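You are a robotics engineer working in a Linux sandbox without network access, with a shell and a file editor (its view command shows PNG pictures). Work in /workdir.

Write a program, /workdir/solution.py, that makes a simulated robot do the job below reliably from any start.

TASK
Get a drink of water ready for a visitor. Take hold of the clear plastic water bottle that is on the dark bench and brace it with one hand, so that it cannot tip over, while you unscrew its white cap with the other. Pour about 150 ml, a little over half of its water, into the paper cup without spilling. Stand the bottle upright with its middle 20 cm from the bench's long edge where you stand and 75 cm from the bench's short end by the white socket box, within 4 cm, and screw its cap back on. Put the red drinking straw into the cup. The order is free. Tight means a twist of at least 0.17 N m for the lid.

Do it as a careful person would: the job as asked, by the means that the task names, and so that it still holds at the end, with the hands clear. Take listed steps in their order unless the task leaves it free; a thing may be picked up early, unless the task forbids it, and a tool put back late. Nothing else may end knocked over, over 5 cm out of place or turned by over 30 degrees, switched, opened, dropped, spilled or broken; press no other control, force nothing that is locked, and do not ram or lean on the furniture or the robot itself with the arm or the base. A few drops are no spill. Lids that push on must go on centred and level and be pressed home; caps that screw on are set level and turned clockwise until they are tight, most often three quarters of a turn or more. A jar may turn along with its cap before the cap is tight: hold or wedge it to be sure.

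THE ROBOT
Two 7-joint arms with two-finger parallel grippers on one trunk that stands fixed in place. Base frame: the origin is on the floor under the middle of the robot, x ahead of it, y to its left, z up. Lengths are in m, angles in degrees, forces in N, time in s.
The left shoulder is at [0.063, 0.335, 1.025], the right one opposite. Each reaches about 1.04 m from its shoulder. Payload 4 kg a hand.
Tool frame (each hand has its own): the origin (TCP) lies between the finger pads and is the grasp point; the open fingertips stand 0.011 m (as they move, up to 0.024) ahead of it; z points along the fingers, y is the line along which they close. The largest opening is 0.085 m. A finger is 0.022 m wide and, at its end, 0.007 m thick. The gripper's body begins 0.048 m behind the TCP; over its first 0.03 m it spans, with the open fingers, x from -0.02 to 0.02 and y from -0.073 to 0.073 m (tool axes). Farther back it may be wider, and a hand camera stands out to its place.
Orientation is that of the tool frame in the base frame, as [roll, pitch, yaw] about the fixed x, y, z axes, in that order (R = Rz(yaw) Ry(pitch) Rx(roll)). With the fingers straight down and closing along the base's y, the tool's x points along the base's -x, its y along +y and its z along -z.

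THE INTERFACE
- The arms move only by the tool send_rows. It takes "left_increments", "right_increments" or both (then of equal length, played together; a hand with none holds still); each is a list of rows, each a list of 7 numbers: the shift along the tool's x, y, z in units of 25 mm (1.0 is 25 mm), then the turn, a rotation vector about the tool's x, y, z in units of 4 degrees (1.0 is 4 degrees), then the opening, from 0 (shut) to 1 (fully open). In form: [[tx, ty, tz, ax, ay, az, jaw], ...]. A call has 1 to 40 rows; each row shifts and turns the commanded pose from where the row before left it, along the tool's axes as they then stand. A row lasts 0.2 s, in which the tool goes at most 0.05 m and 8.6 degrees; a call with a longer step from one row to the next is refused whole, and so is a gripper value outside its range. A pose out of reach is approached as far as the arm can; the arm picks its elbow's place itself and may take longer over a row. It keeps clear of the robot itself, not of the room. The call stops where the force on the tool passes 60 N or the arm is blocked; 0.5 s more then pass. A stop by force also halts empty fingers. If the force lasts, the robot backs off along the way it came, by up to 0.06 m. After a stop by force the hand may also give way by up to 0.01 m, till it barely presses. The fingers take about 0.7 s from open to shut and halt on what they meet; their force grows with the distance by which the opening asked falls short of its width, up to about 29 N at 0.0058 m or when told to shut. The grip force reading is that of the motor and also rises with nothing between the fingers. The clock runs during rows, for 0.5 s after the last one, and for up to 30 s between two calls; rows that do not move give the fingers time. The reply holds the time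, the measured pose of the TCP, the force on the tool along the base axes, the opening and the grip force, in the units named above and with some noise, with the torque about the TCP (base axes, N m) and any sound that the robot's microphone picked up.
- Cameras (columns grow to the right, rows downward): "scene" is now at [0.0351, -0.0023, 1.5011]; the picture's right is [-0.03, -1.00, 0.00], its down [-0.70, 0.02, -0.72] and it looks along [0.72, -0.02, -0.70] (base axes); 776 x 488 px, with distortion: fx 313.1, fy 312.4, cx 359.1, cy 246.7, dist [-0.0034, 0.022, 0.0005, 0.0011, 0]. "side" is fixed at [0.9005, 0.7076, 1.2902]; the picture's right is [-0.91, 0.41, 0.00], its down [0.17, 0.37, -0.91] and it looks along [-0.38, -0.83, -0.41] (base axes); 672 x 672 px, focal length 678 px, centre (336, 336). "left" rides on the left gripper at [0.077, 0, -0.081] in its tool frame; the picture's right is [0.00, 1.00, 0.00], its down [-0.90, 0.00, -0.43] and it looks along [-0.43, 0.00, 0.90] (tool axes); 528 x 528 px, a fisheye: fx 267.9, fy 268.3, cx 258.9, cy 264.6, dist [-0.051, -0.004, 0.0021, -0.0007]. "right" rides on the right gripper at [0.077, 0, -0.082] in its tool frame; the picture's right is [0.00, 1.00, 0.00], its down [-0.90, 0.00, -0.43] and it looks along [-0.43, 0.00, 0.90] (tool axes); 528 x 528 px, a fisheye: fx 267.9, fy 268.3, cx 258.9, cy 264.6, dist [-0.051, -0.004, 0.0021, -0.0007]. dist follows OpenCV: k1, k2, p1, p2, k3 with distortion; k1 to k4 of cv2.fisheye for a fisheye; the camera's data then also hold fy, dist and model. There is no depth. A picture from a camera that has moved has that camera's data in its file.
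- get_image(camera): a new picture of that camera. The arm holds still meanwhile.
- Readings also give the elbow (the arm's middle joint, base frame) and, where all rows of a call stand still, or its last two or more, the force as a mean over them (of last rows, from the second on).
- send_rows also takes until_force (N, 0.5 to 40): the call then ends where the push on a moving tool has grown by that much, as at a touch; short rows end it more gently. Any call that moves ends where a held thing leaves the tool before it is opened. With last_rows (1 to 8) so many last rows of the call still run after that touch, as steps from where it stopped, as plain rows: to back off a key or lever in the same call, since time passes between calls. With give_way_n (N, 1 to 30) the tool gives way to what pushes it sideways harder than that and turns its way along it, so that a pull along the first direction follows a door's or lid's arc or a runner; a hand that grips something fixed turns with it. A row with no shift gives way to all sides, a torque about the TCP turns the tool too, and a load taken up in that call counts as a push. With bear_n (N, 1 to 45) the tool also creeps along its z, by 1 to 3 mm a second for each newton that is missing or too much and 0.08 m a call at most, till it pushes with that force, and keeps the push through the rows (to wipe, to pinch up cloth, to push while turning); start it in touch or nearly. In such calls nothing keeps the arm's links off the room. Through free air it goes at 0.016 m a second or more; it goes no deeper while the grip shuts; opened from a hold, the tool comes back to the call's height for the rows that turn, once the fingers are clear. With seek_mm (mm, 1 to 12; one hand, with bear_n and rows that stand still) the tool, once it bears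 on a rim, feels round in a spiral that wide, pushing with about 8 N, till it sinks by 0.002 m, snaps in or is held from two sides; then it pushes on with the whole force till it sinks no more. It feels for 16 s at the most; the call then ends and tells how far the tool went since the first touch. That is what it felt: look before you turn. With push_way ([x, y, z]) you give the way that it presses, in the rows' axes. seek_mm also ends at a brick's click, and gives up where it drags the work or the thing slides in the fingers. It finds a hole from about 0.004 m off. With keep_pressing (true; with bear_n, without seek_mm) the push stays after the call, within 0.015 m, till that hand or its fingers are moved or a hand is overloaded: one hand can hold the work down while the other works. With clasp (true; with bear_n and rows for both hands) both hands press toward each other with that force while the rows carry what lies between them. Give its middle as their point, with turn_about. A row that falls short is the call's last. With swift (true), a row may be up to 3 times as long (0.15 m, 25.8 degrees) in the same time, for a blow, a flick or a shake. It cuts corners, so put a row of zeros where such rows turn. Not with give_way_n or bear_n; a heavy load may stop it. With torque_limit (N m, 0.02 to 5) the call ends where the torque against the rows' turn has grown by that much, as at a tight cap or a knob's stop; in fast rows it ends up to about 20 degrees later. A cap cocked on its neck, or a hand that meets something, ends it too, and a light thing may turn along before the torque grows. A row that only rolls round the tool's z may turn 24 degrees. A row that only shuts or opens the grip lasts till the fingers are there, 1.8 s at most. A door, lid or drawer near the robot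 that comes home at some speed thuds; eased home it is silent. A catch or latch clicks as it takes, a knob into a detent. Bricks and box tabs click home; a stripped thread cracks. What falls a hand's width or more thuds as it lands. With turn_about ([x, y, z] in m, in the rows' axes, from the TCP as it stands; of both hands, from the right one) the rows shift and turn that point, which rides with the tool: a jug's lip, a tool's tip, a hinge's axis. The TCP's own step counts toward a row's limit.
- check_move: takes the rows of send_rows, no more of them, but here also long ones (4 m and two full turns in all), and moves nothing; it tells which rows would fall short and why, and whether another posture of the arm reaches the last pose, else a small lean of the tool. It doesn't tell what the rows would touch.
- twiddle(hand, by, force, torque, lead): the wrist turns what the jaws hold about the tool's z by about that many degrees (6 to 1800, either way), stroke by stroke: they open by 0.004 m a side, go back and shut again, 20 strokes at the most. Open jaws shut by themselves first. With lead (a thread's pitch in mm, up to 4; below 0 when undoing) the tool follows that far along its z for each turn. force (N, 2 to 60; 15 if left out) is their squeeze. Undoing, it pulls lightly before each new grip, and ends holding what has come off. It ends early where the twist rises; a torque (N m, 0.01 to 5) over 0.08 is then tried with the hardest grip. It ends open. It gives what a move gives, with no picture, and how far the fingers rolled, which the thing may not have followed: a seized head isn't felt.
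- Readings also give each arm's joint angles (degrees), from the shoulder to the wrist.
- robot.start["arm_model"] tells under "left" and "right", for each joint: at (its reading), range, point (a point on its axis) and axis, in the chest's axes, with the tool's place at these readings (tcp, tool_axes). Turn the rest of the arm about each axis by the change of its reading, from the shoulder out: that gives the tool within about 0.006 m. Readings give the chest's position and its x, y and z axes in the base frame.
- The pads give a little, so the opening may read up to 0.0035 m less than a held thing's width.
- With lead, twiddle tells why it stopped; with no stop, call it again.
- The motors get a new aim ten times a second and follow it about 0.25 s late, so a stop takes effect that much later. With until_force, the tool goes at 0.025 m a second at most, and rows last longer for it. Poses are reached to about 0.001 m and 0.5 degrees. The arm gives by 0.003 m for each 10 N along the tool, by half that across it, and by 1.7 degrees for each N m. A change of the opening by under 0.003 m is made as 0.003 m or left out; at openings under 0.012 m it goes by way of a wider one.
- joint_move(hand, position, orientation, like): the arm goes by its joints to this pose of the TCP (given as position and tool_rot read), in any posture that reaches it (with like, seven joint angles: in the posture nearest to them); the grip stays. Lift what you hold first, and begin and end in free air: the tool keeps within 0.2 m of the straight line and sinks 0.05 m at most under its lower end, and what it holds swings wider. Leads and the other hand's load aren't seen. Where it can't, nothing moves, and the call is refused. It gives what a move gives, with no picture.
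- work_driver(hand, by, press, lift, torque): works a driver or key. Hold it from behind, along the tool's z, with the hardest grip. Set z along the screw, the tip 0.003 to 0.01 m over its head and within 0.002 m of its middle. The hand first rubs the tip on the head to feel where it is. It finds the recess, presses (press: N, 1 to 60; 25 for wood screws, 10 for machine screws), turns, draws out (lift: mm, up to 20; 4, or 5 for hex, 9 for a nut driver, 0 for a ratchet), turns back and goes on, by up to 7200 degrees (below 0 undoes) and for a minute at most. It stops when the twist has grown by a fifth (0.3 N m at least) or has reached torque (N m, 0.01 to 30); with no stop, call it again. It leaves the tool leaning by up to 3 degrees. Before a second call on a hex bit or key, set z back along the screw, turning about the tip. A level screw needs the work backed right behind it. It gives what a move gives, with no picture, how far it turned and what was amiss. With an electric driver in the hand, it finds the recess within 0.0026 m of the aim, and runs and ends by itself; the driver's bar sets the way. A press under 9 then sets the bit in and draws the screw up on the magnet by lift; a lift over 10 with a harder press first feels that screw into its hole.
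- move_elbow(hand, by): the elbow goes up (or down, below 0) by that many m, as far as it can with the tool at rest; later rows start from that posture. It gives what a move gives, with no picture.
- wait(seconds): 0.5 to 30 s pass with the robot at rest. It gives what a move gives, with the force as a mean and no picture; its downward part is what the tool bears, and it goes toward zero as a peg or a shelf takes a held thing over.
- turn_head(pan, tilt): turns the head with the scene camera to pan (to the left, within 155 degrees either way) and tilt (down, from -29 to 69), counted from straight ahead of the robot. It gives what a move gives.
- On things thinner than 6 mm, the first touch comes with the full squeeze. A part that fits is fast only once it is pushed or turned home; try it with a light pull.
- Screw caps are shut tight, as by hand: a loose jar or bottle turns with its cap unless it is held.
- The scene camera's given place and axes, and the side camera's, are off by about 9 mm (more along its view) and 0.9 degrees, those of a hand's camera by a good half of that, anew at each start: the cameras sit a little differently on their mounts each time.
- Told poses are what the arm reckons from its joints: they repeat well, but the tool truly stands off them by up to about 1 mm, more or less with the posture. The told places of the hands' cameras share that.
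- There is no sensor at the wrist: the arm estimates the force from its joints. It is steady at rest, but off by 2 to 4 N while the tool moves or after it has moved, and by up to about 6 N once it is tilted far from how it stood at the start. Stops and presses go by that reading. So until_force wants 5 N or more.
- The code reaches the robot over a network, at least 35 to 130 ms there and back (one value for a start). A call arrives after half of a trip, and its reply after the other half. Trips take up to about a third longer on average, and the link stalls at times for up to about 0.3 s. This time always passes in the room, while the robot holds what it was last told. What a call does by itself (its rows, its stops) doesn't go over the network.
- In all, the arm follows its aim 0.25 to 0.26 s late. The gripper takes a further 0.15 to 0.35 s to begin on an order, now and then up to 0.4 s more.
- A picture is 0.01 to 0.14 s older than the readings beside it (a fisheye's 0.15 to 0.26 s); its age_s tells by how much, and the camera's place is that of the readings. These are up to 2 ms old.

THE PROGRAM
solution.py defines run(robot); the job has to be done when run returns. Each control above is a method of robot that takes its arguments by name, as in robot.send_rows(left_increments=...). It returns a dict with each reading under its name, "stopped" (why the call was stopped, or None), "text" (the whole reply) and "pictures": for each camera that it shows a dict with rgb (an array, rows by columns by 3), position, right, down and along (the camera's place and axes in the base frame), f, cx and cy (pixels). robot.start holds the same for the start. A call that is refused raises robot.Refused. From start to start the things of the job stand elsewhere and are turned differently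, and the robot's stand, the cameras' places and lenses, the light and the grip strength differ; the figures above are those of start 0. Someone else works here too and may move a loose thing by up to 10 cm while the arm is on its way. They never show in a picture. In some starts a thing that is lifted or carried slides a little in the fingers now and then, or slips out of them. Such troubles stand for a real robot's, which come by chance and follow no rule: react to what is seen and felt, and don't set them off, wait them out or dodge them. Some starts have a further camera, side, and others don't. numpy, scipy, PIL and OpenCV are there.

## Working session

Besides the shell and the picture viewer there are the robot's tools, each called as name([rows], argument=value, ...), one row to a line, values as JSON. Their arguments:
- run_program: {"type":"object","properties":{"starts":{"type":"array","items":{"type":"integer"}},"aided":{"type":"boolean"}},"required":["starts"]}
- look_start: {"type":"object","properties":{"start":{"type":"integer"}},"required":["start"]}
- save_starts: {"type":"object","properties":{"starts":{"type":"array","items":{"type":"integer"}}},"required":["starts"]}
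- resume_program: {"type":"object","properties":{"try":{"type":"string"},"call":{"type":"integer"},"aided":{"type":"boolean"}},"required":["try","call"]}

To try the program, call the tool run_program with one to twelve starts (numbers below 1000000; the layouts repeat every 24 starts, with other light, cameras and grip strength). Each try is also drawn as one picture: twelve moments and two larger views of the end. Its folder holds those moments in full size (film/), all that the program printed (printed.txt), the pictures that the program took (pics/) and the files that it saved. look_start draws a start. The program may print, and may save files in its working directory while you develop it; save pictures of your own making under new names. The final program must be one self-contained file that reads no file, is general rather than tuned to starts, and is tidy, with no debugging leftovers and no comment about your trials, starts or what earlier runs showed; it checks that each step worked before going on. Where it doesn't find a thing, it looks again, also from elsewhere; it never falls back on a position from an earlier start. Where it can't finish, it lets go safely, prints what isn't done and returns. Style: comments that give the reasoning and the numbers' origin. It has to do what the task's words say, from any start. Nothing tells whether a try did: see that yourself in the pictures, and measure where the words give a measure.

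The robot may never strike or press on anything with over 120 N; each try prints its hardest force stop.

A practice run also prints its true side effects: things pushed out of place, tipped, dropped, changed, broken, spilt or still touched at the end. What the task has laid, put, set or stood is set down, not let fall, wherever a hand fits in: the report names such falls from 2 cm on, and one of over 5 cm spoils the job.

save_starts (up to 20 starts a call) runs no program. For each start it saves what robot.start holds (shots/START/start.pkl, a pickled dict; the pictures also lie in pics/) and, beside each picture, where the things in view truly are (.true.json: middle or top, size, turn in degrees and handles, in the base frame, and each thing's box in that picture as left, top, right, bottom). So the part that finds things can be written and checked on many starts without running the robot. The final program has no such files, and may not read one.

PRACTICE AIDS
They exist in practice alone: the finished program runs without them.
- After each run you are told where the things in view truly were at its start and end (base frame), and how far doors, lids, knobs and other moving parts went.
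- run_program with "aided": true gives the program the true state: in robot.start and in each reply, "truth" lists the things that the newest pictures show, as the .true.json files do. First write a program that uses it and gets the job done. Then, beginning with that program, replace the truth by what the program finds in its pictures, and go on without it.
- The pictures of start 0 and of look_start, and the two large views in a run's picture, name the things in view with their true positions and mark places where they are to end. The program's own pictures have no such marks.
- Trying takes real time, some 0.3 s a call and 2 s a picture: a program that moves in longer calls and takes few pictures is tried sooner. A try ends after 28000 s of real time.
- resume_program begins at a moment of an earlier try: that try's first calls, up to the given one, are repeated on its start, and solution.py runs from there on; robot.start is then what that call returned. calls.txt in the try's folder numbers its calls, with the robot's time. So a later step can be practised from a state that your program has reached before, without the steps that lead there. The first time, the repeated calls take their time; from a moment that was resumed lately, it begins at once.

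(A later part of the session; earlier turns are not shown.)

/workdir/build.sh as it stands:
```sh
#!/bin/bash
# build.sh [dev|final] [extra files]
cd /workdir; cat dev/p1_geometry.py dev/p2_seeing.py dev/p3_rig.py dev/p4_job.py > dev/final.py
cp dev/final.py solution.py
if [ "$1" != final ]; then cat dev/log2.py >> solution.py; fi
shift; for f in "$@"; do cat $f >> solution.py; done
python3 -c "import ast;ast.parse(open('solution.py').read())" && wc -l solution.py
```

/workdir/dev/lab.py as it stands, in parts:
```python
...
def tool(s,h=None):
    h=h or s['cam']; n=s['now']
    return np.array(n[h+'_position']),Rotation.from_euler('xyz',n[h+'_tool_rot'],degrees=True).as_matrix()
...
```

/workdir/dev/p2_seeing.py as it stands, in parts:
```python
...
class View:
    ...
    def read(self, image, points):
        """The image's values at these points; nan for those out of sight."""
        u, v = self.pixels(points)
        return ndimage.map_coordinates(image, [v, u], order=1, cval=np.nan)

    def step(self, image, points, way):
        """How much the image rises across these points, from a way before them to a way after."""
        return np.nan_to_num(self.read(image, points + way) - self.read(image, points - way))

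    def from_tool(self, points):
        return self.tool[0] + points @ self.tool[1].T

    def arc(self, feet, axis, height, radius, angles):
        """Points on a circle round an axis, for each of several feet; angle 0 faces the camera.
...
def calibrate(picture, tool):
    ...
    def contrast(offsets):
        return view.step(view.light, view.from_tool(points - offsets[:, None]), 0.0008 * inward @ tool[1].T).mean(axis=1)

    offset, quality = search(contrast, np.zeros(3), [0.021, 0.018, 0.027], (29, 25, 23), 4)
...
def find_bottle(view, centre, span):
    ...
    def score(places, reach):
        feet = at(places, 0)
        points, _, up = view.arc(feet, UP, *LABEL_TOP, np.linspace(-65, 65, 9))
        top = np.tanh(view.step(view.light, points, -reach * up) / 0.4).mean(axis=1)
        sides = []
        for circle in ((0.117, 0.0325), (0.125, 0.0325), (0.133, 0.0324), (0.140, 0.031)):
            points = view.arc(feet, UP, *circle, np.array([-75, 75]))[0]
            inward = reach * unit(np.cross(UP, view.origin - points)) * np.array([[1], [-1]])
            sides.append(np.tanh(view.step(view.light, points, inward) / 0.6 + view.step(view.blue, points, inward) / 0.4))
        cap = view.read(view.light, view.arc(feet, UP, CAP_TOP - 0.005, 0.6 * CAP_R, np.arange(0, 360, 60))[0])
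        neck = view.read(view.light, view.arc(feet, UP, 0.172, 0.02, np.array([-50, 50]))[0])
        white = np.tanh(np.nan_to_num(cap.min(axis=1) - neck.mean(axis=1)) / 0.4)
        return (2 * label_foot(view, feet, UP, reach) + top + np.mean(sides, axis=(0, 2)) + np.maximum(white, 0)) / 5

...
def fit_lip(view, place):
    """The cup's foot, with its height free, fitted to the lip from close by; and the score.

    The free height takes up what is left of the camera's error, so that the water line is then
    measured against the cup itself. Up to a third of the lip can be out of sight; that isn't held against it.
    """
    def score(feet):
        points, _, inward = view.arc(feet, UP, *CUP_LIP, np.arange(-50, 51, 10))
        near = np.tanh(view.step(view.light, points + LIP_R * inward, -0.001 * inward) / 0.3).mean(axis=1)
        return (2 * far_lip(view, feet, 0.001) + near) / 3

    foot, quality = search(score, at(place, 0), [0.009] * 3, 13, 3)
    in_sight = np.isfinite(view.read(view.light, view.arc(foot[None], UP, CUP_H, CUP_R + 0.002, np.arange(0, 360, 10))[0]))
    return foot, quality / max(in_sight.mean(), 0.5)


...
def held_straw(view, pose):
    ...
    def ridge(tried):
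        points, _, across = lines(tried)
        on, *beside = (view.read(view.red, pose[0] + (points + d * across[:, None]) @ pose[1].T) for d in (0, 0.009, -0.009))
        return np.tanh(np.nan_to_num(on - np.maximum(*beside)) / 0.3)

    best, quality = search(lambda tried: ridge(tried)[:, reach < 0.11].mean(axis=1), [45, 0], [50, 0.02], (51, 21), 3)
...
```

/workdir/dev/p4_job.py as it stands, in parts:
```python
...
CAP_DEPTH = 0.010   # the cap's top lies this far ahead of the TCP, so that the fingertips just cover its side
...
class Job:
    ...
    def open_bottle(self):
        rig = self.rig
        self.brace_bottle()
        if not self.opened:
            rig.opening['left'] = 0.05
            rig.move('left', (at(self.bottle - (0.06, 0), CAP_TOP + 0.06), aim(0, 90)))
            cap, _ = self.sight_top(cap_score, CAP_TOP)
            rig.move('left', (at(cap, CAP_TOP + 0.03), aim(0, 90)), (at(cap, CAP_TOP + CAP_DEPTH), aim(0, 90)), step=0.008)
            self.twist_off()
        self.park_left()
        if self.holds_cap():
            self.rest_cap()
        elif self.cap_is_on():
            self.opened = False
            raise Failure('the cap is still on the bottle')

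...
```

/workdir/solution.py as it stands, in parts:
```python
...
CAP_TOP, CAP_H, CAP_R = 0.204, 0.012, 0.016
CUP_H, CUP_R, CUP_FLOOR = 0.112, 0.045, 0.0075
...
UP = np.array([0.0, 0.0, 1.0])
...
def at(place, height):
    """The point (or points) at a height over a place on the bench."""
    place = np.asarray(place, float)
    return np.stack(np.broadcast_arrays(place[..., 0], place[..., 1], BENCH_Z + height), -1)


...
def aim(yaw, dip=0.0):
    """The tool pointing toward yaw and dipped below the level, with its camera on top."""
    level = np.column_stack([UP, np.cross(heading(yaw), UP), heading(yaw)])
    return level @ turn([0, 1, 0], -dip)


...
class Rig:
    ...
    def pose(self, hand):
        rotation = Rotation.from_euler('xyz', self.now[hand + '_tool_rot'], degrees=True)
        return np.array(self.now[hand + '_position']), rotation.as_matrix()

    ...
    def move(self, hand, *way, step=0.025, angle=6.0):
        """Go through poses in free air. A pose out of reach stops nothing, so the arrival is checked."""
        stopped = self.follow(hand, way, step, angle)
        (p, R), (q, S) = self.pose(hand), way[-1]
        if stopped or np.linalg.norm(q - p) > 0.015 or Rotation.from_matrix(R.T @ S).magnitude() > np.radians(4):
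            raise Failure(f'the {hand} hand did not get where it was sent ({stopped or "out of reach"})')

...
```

```bash
cd /workdir && python3 - <<'E'
def edit(path,pairs):
    s=open(path).read()
    for a,b in pairs:
        assert s.count(a)==1,a
        s=s.replace(a,b)
    open(path,'w').write(s)
edit('dev/p2_seeing.py',[
("""        return view.step(view.light, view.from_tool(points - offsets[:, None]), 0.0008 * inward @ tool[1].T).mean(axis=1)
""","""        shifted = view.from_tool(points - offsets[:, None])
        return view.step(view.light, shifted, 0.0008 * inward @ tool[1].T).mean(axis=1)
"""),
("""            sides.append(np.tanh(view.step(view.light, points, inward) / 0.6 + view.step(view.blue, points, inward) / 0.4))
""","""            lighter, bluer = (view.step(image, points, inward) for image in (view.light, view.blue))
            sides.append(np.tanh(lighter / 0.6 + bluer / 0.4))
"""),
("""    in_sight = np.isfinite(view.read(view.light, view.arc(foot[None], UP, CUP_H, CUP_R + 0.002, np.arange(0, 360, 10))[0]))
    return foot, quality / max(in_sight.mean(), 0.5)
""","""    lip = view.arc(foot[None], UP, CUP_H, CUP_R + 0.002, np.arange(0, 360, 10))[0]
    return foot, quality / max(np.isfinite(view.read(view.light, lip)).mean(), 0.5)
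"""),
("""        on, *beside = (view.read(view.red, pose[0] + (points + d * across[:, None]) @ pose[1].T) for d in (0, 0.009, -0.009))
""","""        on, *beside = (view.read(view.red, pose[0] + (points + d * across[:, None]) @ pose[1].T)
                       for d in (0, 0.009, -0.009))
""")])
edit('dev/p4_job.py',[
("""            rig.move('left', (at(cap, CAP_TOP + 0.03), aim(0, 90)), (at(cap, CAP_TOP + CAP_DEPTH), aim(0, 90)), step=0.008)
""","""            rig.move('left', *[(at(cap, CAP_TOP + over), aim(0, 90)) for over in (0.03, CAP_DEPTH)], step=0.008)
""")])
E
./build.sh final; python3 - <<'E'
import ast,re,collections
src=open('/workdir/solution.py').read(); t=ast.parse(src)
names=[n.name for n in ast.walk(t) if isinstance(n,(ast.FunctionDef,ast.ClassDef))]
for n in t.body:
    if isinstance(n,ast.Assign): names+=[x.id for x in ast.walk(n.targets[0]) if isinstance(x,ast.Name)]
print('used once only:',[n for n in names if len(re.findall(r'\b'+n+r'\b',src))<2])
for f in ast.walk(t):
    if isinstance(f,ast.FunctionDef):
        st={x.id for x in ast.walk(f) if isinstance(x,ast.Name) and isinstance(x.ctx,ast.Store)}
        ld={x.id for x in ast.walk(f) if isinstance(x,ast.Name) and isinstance(x.ctx,ast.Load)}
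        un=(st|{a.arg for a in f.args.args})-ld-{'_','self'}
        if un: print(f.name,un)
print(max(map(len,src.split('\n'))), re.findall(r'open\(|pickle|truth|note\(',src))
E
tail -45 solution.py
```

```text
1335 solution.py
used once only: []
120 []
            return
        rig.grip('right', FULL_OPEN)
        if p[2] < BENCH_Z + 0.2 and R[2, 0] > 0.8:      # low and level, the jaws may be round the bottle
            self.back_off()

    def let_go(self):
        """Set down whatever the hands still hold, and take them clear."""
        self.leave_bottle()
        if self.in_hand['left']:
            self.lay_down()
        for hand in SHOULDER:
            self.rise(hand)


def attempt(action, name):
    try:
        action()
    except Failure as why:
        print(f'While {name}: {why}.')
        return False
    return True


def run(robot):
    job = Job(robot)
    # Each step with its name and the step it can't do without. The straw comes last: it would be in the
    # way of the pouring, and could tip the cup while that is empty.
    steps = [(job.survey, 'finding the things', None),
             (job.open_bottle, 'opening the bottle', job.survey),
             (job.pour, 'pouring the water', job.open_bottle),
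             (job.close_bottle, 'screwing the cap back on', job.open_bottle),
             (job.clear_goal, "clearing the bottle's place", job.survey),
             (job.stand_bottle, 'standing the bottle at its place', job.survey),
             (job.put_straw, 'putting the straw in the cup', job.survey)]
    undone = {}
    for step, name, needed in steps:
        undone[step] = name
        for _ in range(0 if needed in undone else 5):
            if attempt(step, name):
                del undone[step]
                break
            attempt(job.recover, 'recovering')
    if undone:
        attempt(job.let_go, 'letting go')
    print('Not done: ' + ', '.join(undone.values()) + '.' if undone else 'The drink is ready.')
```

run_program(starts=[100,101,102,103,104,105,106,107,108,109,110,111])

```text
start 100: the program ran to its end; ended at 492 s after 293 calls; force stops 0; side effects: none; picture: runs/055_start100/film.png
truly, at the start (base frame, m): water bottle middle [0.816, 0.084, 0.89], turned 113.0 degrees; paper cup middle [0.765, -0.273, 0.846], turned -148.0 degrees; demo bench top [0.99, 0.14, 0.79], turned -90.0 degrees; drinking straw middle [0.71, 0.187, 0.793], turned 0.0 degrees
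truly, at the end (base frame, m): water bottle middle [0.81, 0.199, 0.89], turned 110.0 degrees; paper cup middle [0.765, -0.273, 0.846], turned -148.0 degrees; demo bench top [0.99, 0.14, 0.79], turned -90.0 degrees; drinking straw middle [0.737, -0.258, 0.892], turned -126.0 degrees; lid middle [0.81, 0.199, 0.988], turned -162.0 degrees; small checkered flag middle [0.934, -0.477, 0.937], turned 90.0 degrees; flag cloth middle [0.976, -0.458, 0.968], its own corners [[0.935, -0.473, 0.949], [1.009, -0.435, 0.889], [1.016, -0.523, 0.94], [0.938, -0.47, 1.05]], 37% lying open
truly, parts that move: kitchen scale tare button slides from 0 (shut) to 2 (open) mm: -0 at the start, -0 to -0 on the way, -0 at the end; button slides from 0 (shut) to 2 (open) mm: -0 at the start, -0 to -0 on the way, -0 at the end; turntable plate turns from 0 (shut) to 360 (open) degrees: 0 at the start, 0 to 0 on the way, 0 at the end
While screwing the cap back on: the left hand did not get where it was sent (stopped in row 6 (left hand): the held thing left the tool; the commanded pose is now the measured one).
The drink is ready.

start 101: the program ran to its end; ended at 378 s after 210 calls; force stops 0; side effects: none; picture: runs/055_start101/film.png
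truly, at the start (base frame, m): water bottle middle [0.745, -0.005, 0.89], turned 124.0 degrees; paper cup middle [0.661, -0.302, 0.846], turned 152.0 degrees; demo bench top [0.99, 0.14, 0.79], turned -90.0 degrees; drinking straw middle [0.71, 0.187, 0.793], turned 0.0 degrees; lid middle [0.745, -0.005, 0.988], turned 124.0 degrees
truly, at the end (base frame, m): water bottle middle [0.807, 0.201, 0.89], turned 140.0 degrees; paper cup middle [0.661, -0.302, 0.846], turned 152.0 degrees; demo bench top [0.99, 0.14, 0.79], turned -90.0 degrees; drinking straw middle [0.636, -0.283, 0.892], turned -134.0 degrees; lid middle [0.807, 0.201, 0.989], turned 51.0 degrees
truly, parts that move: button slides from 0 (shut) to 2 (open) mm: -0 at the start, -0 to -0 on the way, -0 at the end; turntable plate turns from 0 (shut) to 360 (open) degrees: 0 at the start, 0 to 0 on the way, 0 at the end; kitchen scale tare button slides from 0 (shut) to 2 (open) mm: -0 at the start, -0 to -0 on the way, -0 at the end
The drink is ready.

start 102: the program ran to its end; ended at 417 s after 221 calls; force stops 0; side effects: none; picture: runs/055_start102/film.png
truly, at the start (base frame, m): water bottle middle [0.835, -0.051, 0.89], turned 26.0 degrees; paper cup middle [0.886, -0.216, 0.846], turned -136.0 degrees; demo bench top [1.04, 0.09, 0.79], turned -90.0 degrees; drinking straw middle [0.76, 0.137, 0.793], turned 0.0 degrees; lid middle [0.835, -0.051, 0.988], turned 26.0 degrees
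truly, at the end (base frame, m): water bottle middle [0.856, 0.144, 0.89], turned 45.0 degrees; paper cup middle [0.886, -0.216, 0.846], turned -136.0 degrees; demo bench top [1.04, 0.09, 0.79], turned -90.0 degrees; drinking straw middle [0.859, -0.199, 0.892], turned -125.0 degrees; small checkered flag middle [0.984, -0.527, 0.937], turned 90.0 degrees; flag cloth middle [1.026, -0.509, 0.968], its own corners [[0.985, -0.523, 0.949], [1.059, -0.485, 0.889], [1.066, -0.573, 0.94], [0.988, -0.52, 1.05]], 37% lying open; sponge middle [0.96, -0.37, 0.806]; flag desk stand middle [0.98, -0.53, 0.806], turned -90.0 degrees; lid middle [0.856, 0.144, 0.988], turned -54.0 degrees
truly, parts that move: kitchen scale tare button slides from 0 (shut) to 2 (open) mm: -0 at the start, -0 to -0 on the way, -0 at the end; turntable plate turns from 0 (shut) to 360 (open) degrees: 0 at the start, 0 to 0 on the way, 0 at the end; button slides from 0 (shut) to 2 (open) mm: -0 at the start, -0 to -0 on the way, -0 at the end
While screwing the cap back on: the bottle has slid in the fingers.
The drink is ready.

start 103: the program ran to its end; ended at 385 s after 229 calls; force stops 0; side effects: none; picture: runs/055_start103/film.png
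truly, at the start (base frame, m): water bottle middle [0.928, -0.161, 0.89], turned -47.0 degrees; paper cup middle [0.891, -0.303, 0.846], turned 3.0 degrees; demo bench top [1.04, 0.04, 0.79], turned -90.0 degrees; drinking straw middle [0.76, 0.087, 0.793], turned 0.0 degrees
truly, at the end (base frame, m): water bottle middle [0.859, 0.102, 0.89], turned -17.0 degrees; paper cup middle [0.891, -0.303, 0.846], turned 3.0 degrees; demo bench top [1.04, 0.04, 0.79], turned -90.0 degrees; drinking straw middle [0.867, -0.284, 0.892], turned -127.0 degrees; small checkered flag middle [0.984, -0.577, 0.937], turned 90.0 degrees; flag cloth middle [1.026, -0.559, 0.968], its own corners [[0.985, -0.573, 0.949], [1.059, -0.535, 0.889], [1.066, -0.623, 0.94], [0.988, -0.57, 1.05]], 37% lying open; sponge middle [0.96, -0.42, 0.806]; flag desk stand middle [0.98, -0.58, 0.806], turned -90.0 degrees
truly, parts that move: button slides from 0 (shut) to 2 (open) mm: -0 at the start, -0 to -0 on the way, -0 at the end; kitchen scale tare button slides from 0 (shut) to 2 (open) mm: -0 at the start, -0 to -0 on the way, -0 at the end; turntable plate turns from 0 (shut) to 360 (open) degrees: 0 at the start, 0 to 0 on the way, 0 at the end
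The drink is ready.

start 104: the program ran to its end; ended at 813 s after 390 calls; force stops 0; side effects: none; picture: runs/055_start104/film.png
truly, at the start (base frame, m): water bottle middle [0.637, 0.039, 0.89], turned 71.0 degrees; paper cup middle [0.693, -0.074, 0.846], turned 175.0 degrees; demo bench top [0.99, 0.09, 0.79], turned -90.0 degrees; drinking straw middle [0.71, 0.137, 0.793], turned 0.0 degrees; lid middle [0.637, 0.039, 0.988], turned 71.0 degrees
truly, at the end (base frame, m): water bottle middle [0.812, 0.156, 0.89], turned 109.0 degrees; paper cup middle [0.693, -0.074, 0.846], turned 175.0 degrees; demo bench top [0.99, 0.09, 0.79], turned -90.0 degrees; drinking straw middle [0.667, -0.056, 0.892], turned 83.0 degrees; lid middle [0.698, 0.21, 0.806], turned 84.0 degrees
truly, parts that move: kitchen scale tare button slides from 0 (shut) to 2 (open) mm: -0 at the start, -0 to -0 on the way, -0 at the end
While screwing the cap back on: the cap does not go over the neck.
While screwing the cap back on: the cap does not go over the neck.
While screwing the cap back on: the cap does not go over the neck.
While screwing the cap back on: the cap is not in the hand.
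While screwing the cap back on: the cap is nowhere to be seen.
While putting the straw in the cup: the straw and the cup can't both be seen.
Not done: screwing the cap back on.

start 105: the program ran to its end; ended at 371 s after 200 calls; force stops 0; side effects: none; picture: runs/055_start105/film.png
truly, at the start (base frame, m): water bottle middle [0.684, 0.033, 0.89], turned 89.0 degrees; paper cup middle [0.902, -0.117, 0.846], turned -163.0 degrees; demo bench top [1.04, 0.14, 0.79], turned -90.0 degrees; drinking straw middle [0.76, 0.187, 0.793], turned 0.0 degrees; lid middle [0.684, 0.033, 0.988], turned 89.0 degrees
truly, at the end (base frame, m): water bottle middle [0.855, 0.2, 0.89], turned 108.0 degrees; paper cup middle [0.902, -0.117, 0.846], turned -163.0 degrees; demo bench top [1.04, 0.14, 0.79], turned -90.0 degrees; drinking straw middle [0.872, -0.109, 0.892], turned -114.0 degrees; small checkered flag middle [0.984, -0.477, 0.937], turned 90.0 degrees; flag cloth middle [1.026, -0.459, 0.968], its own corners [[0.985, -0.473, 0.949], [1.059, -0.435, 0.889], [1.066, -0.523, 0.94], [0.988, -0.47, 1.05]], 37% lying open; sponge middle [0.96, -0.32, 0.806]; flag desk stand middle [0.98, -0.48, 0.806], turned -90.0 degrees; lid middle [0.855, 0.2, 0.988], turned 16.0 degrees
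truly, parts that move: kitchen scale tare button slides from 0 (shut) to 2 (open) mm: -0 at the start, -0 to -0 on the way, -0 at the end; button slides from 0 (shut) to 2 (open) mm: -0 at the start, -0 to -0 on the way, -0 at the end; turntable plate turns from 0 (shut) to 360 (open) degrees: 0 at the start, 0 to 0 on the way, 0 at the end
The drink is ready.

start 106: the program ran to its end; ended at 406 s after 247 calls; force stops 0; side effects: none; picture: runs/055_start106/film.png
truly, at the start (base frame, m): water bottle middle [0.724, -0.061, 0.89], turned 72.0 degrees; paper cup middle [0.793, -0.354, 0.846], turned -104.0 degrees; demo bench top [1.04, 0.09, 0.79], turned -90.0 degrees; drinking straw middle [0.76, 0.137, 0.793], turned 0.0 degrees; lid middle [0.724, -0.061, 0.988], turned 72.0 degrees
truly, at the end (base frame, m): water bottle middle [0.855, 0.157, 0.89], turned 90.0 degrees; paper cup middle [0.793, -0.354, 0.846], turned -104.0 degrees; demo bench top [1.04, 0.09, 0.79], turned -90.0 degrees; drinking straw middle [0.772, -0.33, 0.893], turned -133.0 degrees; small checkered flag middle [0.984, -0.527, 0.937], turned 90.0 degrees; lid middle [0.855, 0.157, 0.989], turned 0.0 degrees
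truly, parts that move: button slides from 0 (shut) to 2 (open) mm: -0 at the start, -0 to -0 on the way, -0 at the end; kitchen scale tare button slides from 0 (shut) to 2 (open) mm: -0 at the start, -0 to -0 on the way, -0 at the end; turntable plate turns from 0 (shut) to 360 (open) degrees: 0 at the start, 0 to 0 on the way, 0 at the end
The drink is ready.

start 107: the program ran to its end; ended at 364 s after 208 calls; force stops 0; side effects: none; picture: runs/055_start107/film.png
truly, at the start (base frame, m): water bottle middle [0.876, -0.149, 0.89], turned -96.0 degrees; paper cup middle [0.7, -0.326, 0.846], turned -15.0 degrees; demo bench top [0.99, 0.09, 0.79], turned -90.0 degrees; drinking straw middle [0.71, 0.137, 0.793], turned 0.0 degrees
truly, at the end (base frame, m): water bottle middle [0.81, 0.164, 0.89], turned -72.0 degrees; paper cup middle [0.7, -0.326, 0.846], turned -15.0 degrees; demo bench top [0.99, 0.09, 0.79], turned -90.0 degrees; drinking straw middle [0.676, -0.305, 0.892], turned -136.0 degrees; lid middle [0.81, 0.164, 0.988], turned -165.0 degrees
truly, parts that move: button slides from 0 (shut) to 2 (open) mm: -0 at the start, -0 to -0 on the way, -0 at the end; turntable plate turns from 0 (shut) to 360 (open) degrees: 0 at the start, 0 to 0 on the way, 0 at the end; kitchen scale tare button slides from 0 (shut) to 2 (open) mm: -0 at the start, -0 to -0 on the way, -0 at the end
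The drink is ready.

start 108: the program ran to its end; ended at 359 s after 203 calls; force stops 0; side effects: none; picture: runs/055_start108/film.png
truly, at the start (base frame, m): water bottle middle [0.874, 0.003, 0.89], turned -79.0 degrees; paper cup middle [0.733, -0.294, 0.846], turned -97.0 degrees; demo bench top [1.04, 0.09, 0.79], turned -90.0 degrees; drinking straw middle [0.76, 0.137, 0.793], turned 0.0 degrees
truly, at the end (base frame, m): water bottle middle [0.86, 0.147, 0.89], turned -76.0 degrees; paper cup middle [0.733, -0.294, 0.846], turned -97.0 degrees; demo bench top [1.04, 0.09, 0.79], turned -90.0 degrees; drinking straw middle [0.76, -0.277, 0.892], turned -125.0 degrees; lid middle [0.86, 0.147, 0.988], turned -167.0 degrees
truly, parts that move: button slides from 0 (shut) to 2 (open) mm: -0 at the start, -0 to -0 on the way, -0 at the end; turntable plate turns from 0 (shut) to 360 (open) degrees: 0 at the start, 0 to 0 on the way, 0 at the end; kitchen scale tare button slides from 0 (shut) to 2 (open) mm: -0 at the start, -0 to -0 on the way, -0 at the end
The drink is ready.

start 109: the program ran to its end; ended at 368 s after 220 calls; force stops 0; side effects: none; picture: runs/055_start109/film.png
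truly, at the start (base frame, m): water bottle middle [0.842, 0.097, 0.89], turned -46.0 degrees; paper cup middle [0.792, -0.215, 0.846], turned -170.0 degrees; demo bench top [1.04, 0.09, 0.79], turned -90.0 degrees; drinking straw middle [0.76, 0.137, 0.793], turned 0.0 degrees
truly, at the end (base frame, m): water bottle middle [0.862, 0.154, 0.89], turned -45.0 degrees; paper cup middle [0.792, -0.215, 0.846], turned -170.0 degrees; demo bench top [1.04, 0.09, 0.79], turned -90.0 degrees; drinking straw middle [0.822, -0.205, 0.892], turned -120.0 degrees; small checkered flag middle [0.984, -0.527, 0.937], turned 90.0 degrees; lid middle [0.862, 0.154, 0.988], turned -137.0 degrees; flag cloth middle [1.026, -0.508, 0.968], its own corners [[0.985, -0.523, 0.949], [1.06, -0.485, 0.889], [1.067, -0.573, 0.94], [0.988, -0.52, 1.05]], 37% lying open
truly, parts that move: button slides from 0 (shut) to 2 (open) mm: -0 at the start, -0 to -0 on the way, -0 at the end; kitchen scale tare button slides from 0 (shut) to 2 (open) mm: -0 at the start, -0 to -0 on the way, -0 at the end; turntable plate turns from 0 (shut) to 360 (open) degrees: 0 at the start, 0 to 0 on the way, 0 at the end
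The drink is ready.

start 110: the program ran to its end; ended at 371 s after 215 calls; force stops 0; side effects: none; picture: runs/055_start110/film.png
truly, at the start (base frame, m): water bottle middle [0.702, -0.101, 0.89], turned -49.0 degrees; paper cup middle [0.818, -0.266, 0.846], turned 34.0 degrees; demo bench top [1.04, 0.04, 0.79], turned -90.0 degrees; drinking straw middle [0.76, 0.087, 0.793], turned 0.0 degrees; lid middle [0.702, -0.101, 0.988], turned -49.0 degrees
truly, at the end (base frame, m): water bottle middle [0.862, 0.094, 0.89], turned -18.0 degrees; paper cup middle [0.818, -0.266, 0.846], turned 34.0 degrees; demo bench top [1.04, 0.04, 0.79], turned -90.0 degrees; drinking straw middle [0.794, -0.244, 0.892], turned -144.0 degrees; small checkered flag middle [0.984, -0.577, 0.937], turned 90.0 degrees; flag cloth middle [1.026, -0.558, 0.968], its own corners [[0.985, -0.573, 0.949], [1.06, -0.535, 0.889], [1.067, -0.623, 0.94], [0.988, -0.57, 1.05]], 37% lying open
truly, parts that move: kitchen scale tare button slides from 0 (shut) to 2 (open) mm: -0 at the start, -0 to -0 on the way, -0 at the end; button slides from 0 (shut) to 2 (open) mm: -0 at the start, -0 to -0 on the way, -0 at the end; turntable plate turns from 0 (shut) to 360 (open) degrees: 0 at the start, 0 to 0 on the way, 0 at the end
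The drink is ready.

start 111: the program ran to its end; ended at 366 s after 212 calls; force stops 0; side effects: none; picture: runs/055_start111/film.png
truly, at the start (base frame, m): water bottle middle [0.898, -0.117, 0.89], turned 153.0 degrees; paper cup middle [0.663, -0.096, 0.846], turned 3.0 degrees; demo bench top [0.99, 0.09, 0.79], turned -90.0 degrees; drinking straw middle [0.71, 0.137, 0.793], turned 0.0 degrees
truly, at the end (base frame, m): water bottle middle [0.814, 0.163, 0.89], turned 136.0 degrees; paper cup middle [0.663, -0.096, 0.846], turned 3.0 degrees; demo bench top [0.99, 0.09, 0.79], turned -90.0 degrees; drinking straw middle [0.642, -0.072, 0.892], turned -133.0 degrees; lid middle [0.814, 0.163, 0.988], turned 40.0 degrees
truly, parts that move: turntable plate turns from 0 (shut) to 360 (open) degrees: 0 at the start, 0 to 0 on the way, 0 at the end; button slides from 0 (shut) to 2 (open) mm: -0 at the start, -0 to -0 on the way, -0 at the end; kitchen scale tare button slides from 0 (shut) to 2 (open) mm: -0 at the start, -0 to -0 on the way, -0 at the end
The drink is ready.
```

View /workdir/runs/055_start104/film.png

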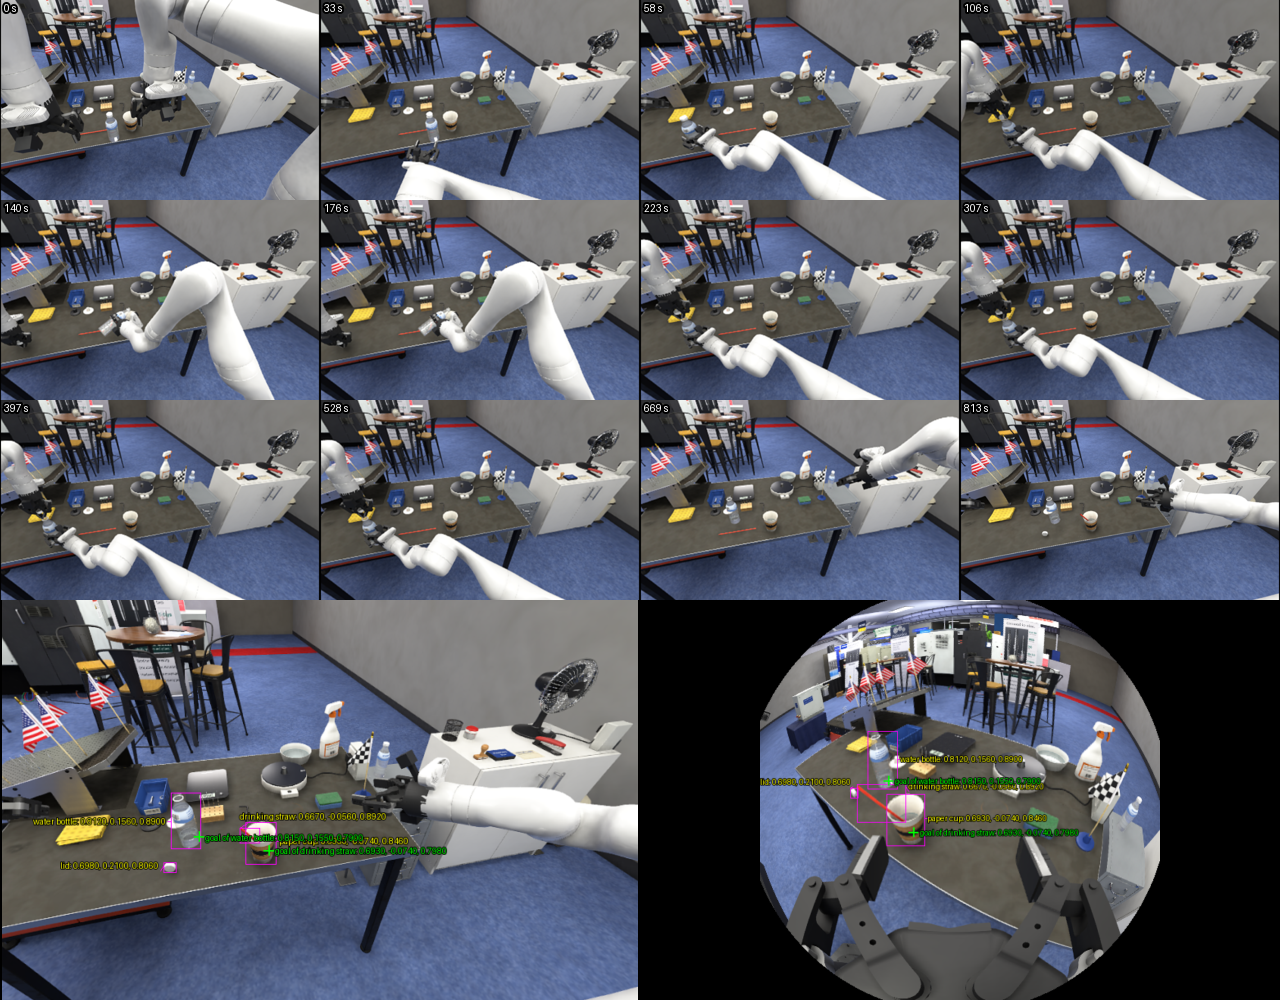

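```bash
cd /workdir && cp solution.py dev/final_055.py; ls runs/055_start104/pics | grep png | tr '\n' ' '; echo; awk '{printf "%s:%s:%s ", $1,$2,substr($4,1,6)}' runs/055_start104/calls.txt | cut -c1-5200
```

```text
000_left.png 000_right.png 000_scene.png 000_side.png 006_left.png 008_right.png 012_right.png 015_right.png 019_right.png 022_right.png 027_right.png 032_right.png 035_right.png 039_right.png 044_right.png 048_right.png 054_left.png 058_left.png 074_right.png 077_right.png 079_right.png 084_right.png 086_right.png 091_right.png 094_right.png 098_right.png 101_right.png 105_right.png 108_right.png 111_right.png 115_right.png 118_right.png 123_right.png 129_right.png 132_right.png 135_right.png 140_right.png 144_right.png 149_left.png 152_left.png 188_right.png 192_right.png 196_left.png 200_left.png 235_right.png 239_right.png 243_left.png 246_left.png 279_right.png 284_right.png 288_left.png 291_left.png 299_right.png 303_right.png 307_right.png 311_right.png 317_right.png 322_left.png 324_right.png 328_left.png 330_right.png 335_left.png 337_right.png 340_left.png 342_left.png 345_right.png 349_left.png 352_left.png 370_right.png 383_left.png 386_right.png 390_left.png 393_left.png 423_right.png 434_right.png 
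1:6.8:joint_ 2:15.3:joint_ 3:16.4:wait 4:16.5:get_im 5:17.8:wait 6:17.8:get_im 7:27.1:joint_ 8:28.2:wait 9:28.2:get_im 10:29.9:send_r 11:31.0:wait 12:31.1:get_im 13:32.8:send_r 14:33.9:wait 15:34.0:get_im 16:36.2:send_r 17:37.3:wait 18:37.4:get_im 19:38.2:send_r 20:40.2:send_r 21:41.3:wait 22:41.4:get_im 23:42.8:send_r 24:44.6:send_r 25:45.6:wait 26:45.7:get_im 27:47.6:send_r 28:48.7:wait 29:48.8:get_im 30:51.3:send_r 31:52.4:wait 32:52.5:get_im 33:55.9:send_r 34:57.8:send_r 35:58.9:wait 36:59.0:get_im 37:59.8:send_r 38:61.7:send_r 39:62.8:wait 40:62.9:get_im 41:65.1:send_r 42:68.0:send_r 43:69.1:wait 44:69.2:get_im 45:74.4:send_r 46:75.5:wait 47:75.5:get_im 48:78.5:send_r 49:79.9:send_r 50:105.8:twiddl 51:107.0:send_r 52:107.8:send_r 53:110.5:send_r 54:113.3:send_r 55:115.9:send_r 56:117.4:send_r 57:119.4:send_r 58:120.5:wait 59:120.5:get_im 60:122.7:send_r 61:123.8:wait 62:123.8:get_im 63:124.9:wait 64:125.0:get_im 65:125.9:send_r 66:127.5:send_r 67:128.5:wait 68:128.6:get_im 69:129.7:wait 70:129.8:get_im 71:132.0:send_r 72:140.2:send_r 73:141.2:wait 74:141.3:get_im 75:142.8:send_r 76:145.3:wait 77:145.4:get_im 78:146.6:send_r 79:149.2:wait 80:149.2:get_im 81:150.7:send_r 82:153.2:wait 83:153.3:get_im 84:154.5:send_r 85:157.1:wait 86:157.1:get_im 87:158.6:send_r 88:161.1:wait 89:161.2:get_im 90:162.4:send_r 91:165.0:wait 92:165.1:get_im 93:166.3:send_r 94:168.8:wait 95:168.9:get_im 96:169.9:send_r 97:172.5:wait 98:172.6:get_im 99:175.6:send_r 100:177.2:wait 101:178.2:wait 102:178.3:get_im 103:186.3:send_r 104:187.1:send_r 105:188.9:send_r 106:190.0:wait 107:190.1:get_im 108:191.8:send_r 109:192.9:wait 110:193.0:get_im 111:194.8:send_r 112:195.8:wait 113:195.9:get_im 114:199.5:send_r 115:200.9:send_r 116:202.0:wait 117:202.1:get_im 118:202.9:send_r 119:204.8:send_r 120:205.9:wait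 121:205.9:get_im 122:208.5:send_r 123:211.5:send_r 124:212.6:wait 125:212.7:get_im 126:217.9:send_r 127:219.0:wait 128:219.0:get_im 129:222.0:send_r 130:223.5:send_r 131:225.0:send_r 132:226.4:send_r 133:228.1:send_r 134:245.3:send_r 135:246.1:send_r 136:247.2:send_r 137:248.6:send_r 138:265.8:send_r 139:266.5:send_r 140:267.9:send_r 141:269.2:send_r 142:286.4:send_r 143:287.2:send_r 144:288.6:send_r 145:289.9:send_r 146:307.1:send_r 147:307.9:send_r 148:309.1:send_r 149:310.4:send_r 150:327.6:send_r 151:328.4:send_r 152:329.4:send_r 153:330.8:send_r 154:331.5:send_r 155:332.5:send_r 156:333.7:send_r 157:334.8:wait 158:334.8:get_im 159:335.6:send_r 160:337.6:send_r 161:338.7:wait 162:338.8:get_im 163:339.6:send_r 164:342.5:send_r 165:343.6:wait 166:343.7:get_im 167:349.1:send_r 168:350.2:wait 169:350.2:get_im 170:353.2:send_r 171:354.9:send_r 172:356.4:send_r 173:357.9:send_r 174:359.5:send_r 175:376.7:send_r 176:377.4:send_r 177:378.6:send_r 178:379.9:send_r 179:397.1:send_r 180:397.8:send_r 181:399.2:send_r 182:400.4:send_r 183:417.6:send_r 184:418.4:send_r 185:419.7:send_r 186:421.0:send_r 187:438.1:send_r 188:438.9:send_r 189:440.1:send_r 190:441.4:send_r 191:458.6:send_r 192:459.3:send_r 193:460.3:send_r 194:461.8:send_r 195:462.6:send_r 196:463.5:send_r 197:464.9:send_r 198:466.0:wait 199:466.1:get_im 200:466.9:send_r 201:468.7:send_r 202:469.8:wait 203:469.9:get_im 204:470.7:send_r 205:473.7:send_r 206:474.7:wait 207:474.8:get_im 208:480.0:send_r 209:481.1:wait 210:481.2:get_im 211:484.2:send_r 212:485.6:send_r 213:487.1:send_r 214:488.5:send_r 215:490.1:send_r 216:507.2:send_r 217:508.0:send_r 218:509.2:send_r 219:510.4:send_r 220:527.5:send_r 221:528.3:send_r 222:530.2:send_r 223:531.5:send_r 224:548.6:send_r 225:549.4:send_r 226:550.8:send_r 227:552.0:send_r 228:569.2:send_r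 229:569.9:send_r 230:571.1:send_r 231:572.4:send_r 232:589.5:send_r 233:590.3:send_r 234:591.3:send_r 235:592.7:send_r 236:593.4:send_r 237:594.4:send_r 238:595.6:send_r 239:596.7:wait 240:596.7:get_im 241:597.5:send_r 242:599.5:send_r 243:600.6:wait 244:600.7:get_im 245:601.5:send_r 246:604.5:send_r 247:605.5:wait 248:605.6:get_im 249:610.8:send_r 250:611.9:wait 251:612.0:get_im 252:615.0:send_r 253:615.8:send_r 254:617.1:send_r 255:617.9:send_r 256:618.9:send_r 257:620.3:send_r 258:621.3:wait 259:621.4:get_im 260:622.2:send_r 261:624.1:send_r 262:625.2:wait 263:625.3:get_im 264:626.7:send_r 265:628.8:send_r 266:629.9:wait 267:630.0:get_im 268:631.9:send_r 269:633.0:wait 270:633.1:get_im 271:636.3:send_r 272:637.9:send_r 273:640.0:send_r 274:642.7:send_r 275:643.8:wait 276:643.9:get_im 277:645.1:send_r 278:648.6:joint_ 279:652.5:joint_ 280:653.6:wait 281:653.7:get_im 282:654.8:wait 283:654.9:get_im 284:657.9:joint_ 285:661.4:joint_ 286:662.5:wait 287:662.5:get_im 288:663.6:wait 289:663.7:get_im 290:669.3:joint_ 291:673.9:joint_ 292:675.0:wait 293:675.1:get_im 294:676.1:wait 295:676.2:get_im 296:677.7:send_r 297:678.8:wait 298:678.9:get_im 299:679.9:wait 300:680.0:get_im 301:682.6:send_r 302:683.6:wait 303:683.7:get_im 304:693.0:joint_ 305:694.3:send_r 306:695.3:wait 307:695.4:get_im 308:698.8:send_r 309:699.8:wait 310:699.9:get_im 311:701.3:send_r 312:703.4:send_r 313:704.2:send_r 314:705.4:send_r 315:706.4:wait 316:707.5:wait 317:708.6:wait 318:709.6:wait 319:711.0:send_r 320:714.0:send_r 321:715.1:wait 322:716.1:wait 323:717.2:wait 324:718.3:w
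```

```bash
cd /workdir; ls; ls runs | tail -30; cmp solution.py dev/final_055.py && echo same; cat runs/055_start104/printed.txt; wc -l dev/p*.py
```

```text
build.sh
crop.py
dev
mont.py
pics
runs
shots
solution.py
start0
summ.py
v
048_start200
049_start200
050_start200
051_start200
052_start200
053_start200
054_start200
054_start202
054_start204
054_start207
054_start210
054_start213
054_start216
054_start218
054_start220
054_start221
054_start222
054_start223
055_start100
055_start101
055_start102
055_start103
055_start104
055_start105
055_start106
055_start107
055_start108
055_start109
055_start110
055_start111
same
While screwing the cap back on: the cap does not go over the neck.
While screwing the cap back on: the cap does not go over the neck.
While screwing the cap back on: the cap does not go over the neck.
While screwing the cap back on: the cap is not in the hand.
While screwing the cap back on: the cap is nowhere to be seen.
While putting the straw in the cup: the straw and the cup can't both be seen.
Not done: screwing the cap back on.
  164 dev/p1_geometry.py
  294 dev/p2_seeing.py
   94 dev/p3_rig.py
  783 dev/p4_job.py
  192 dev/proto.py
 1527 total
```

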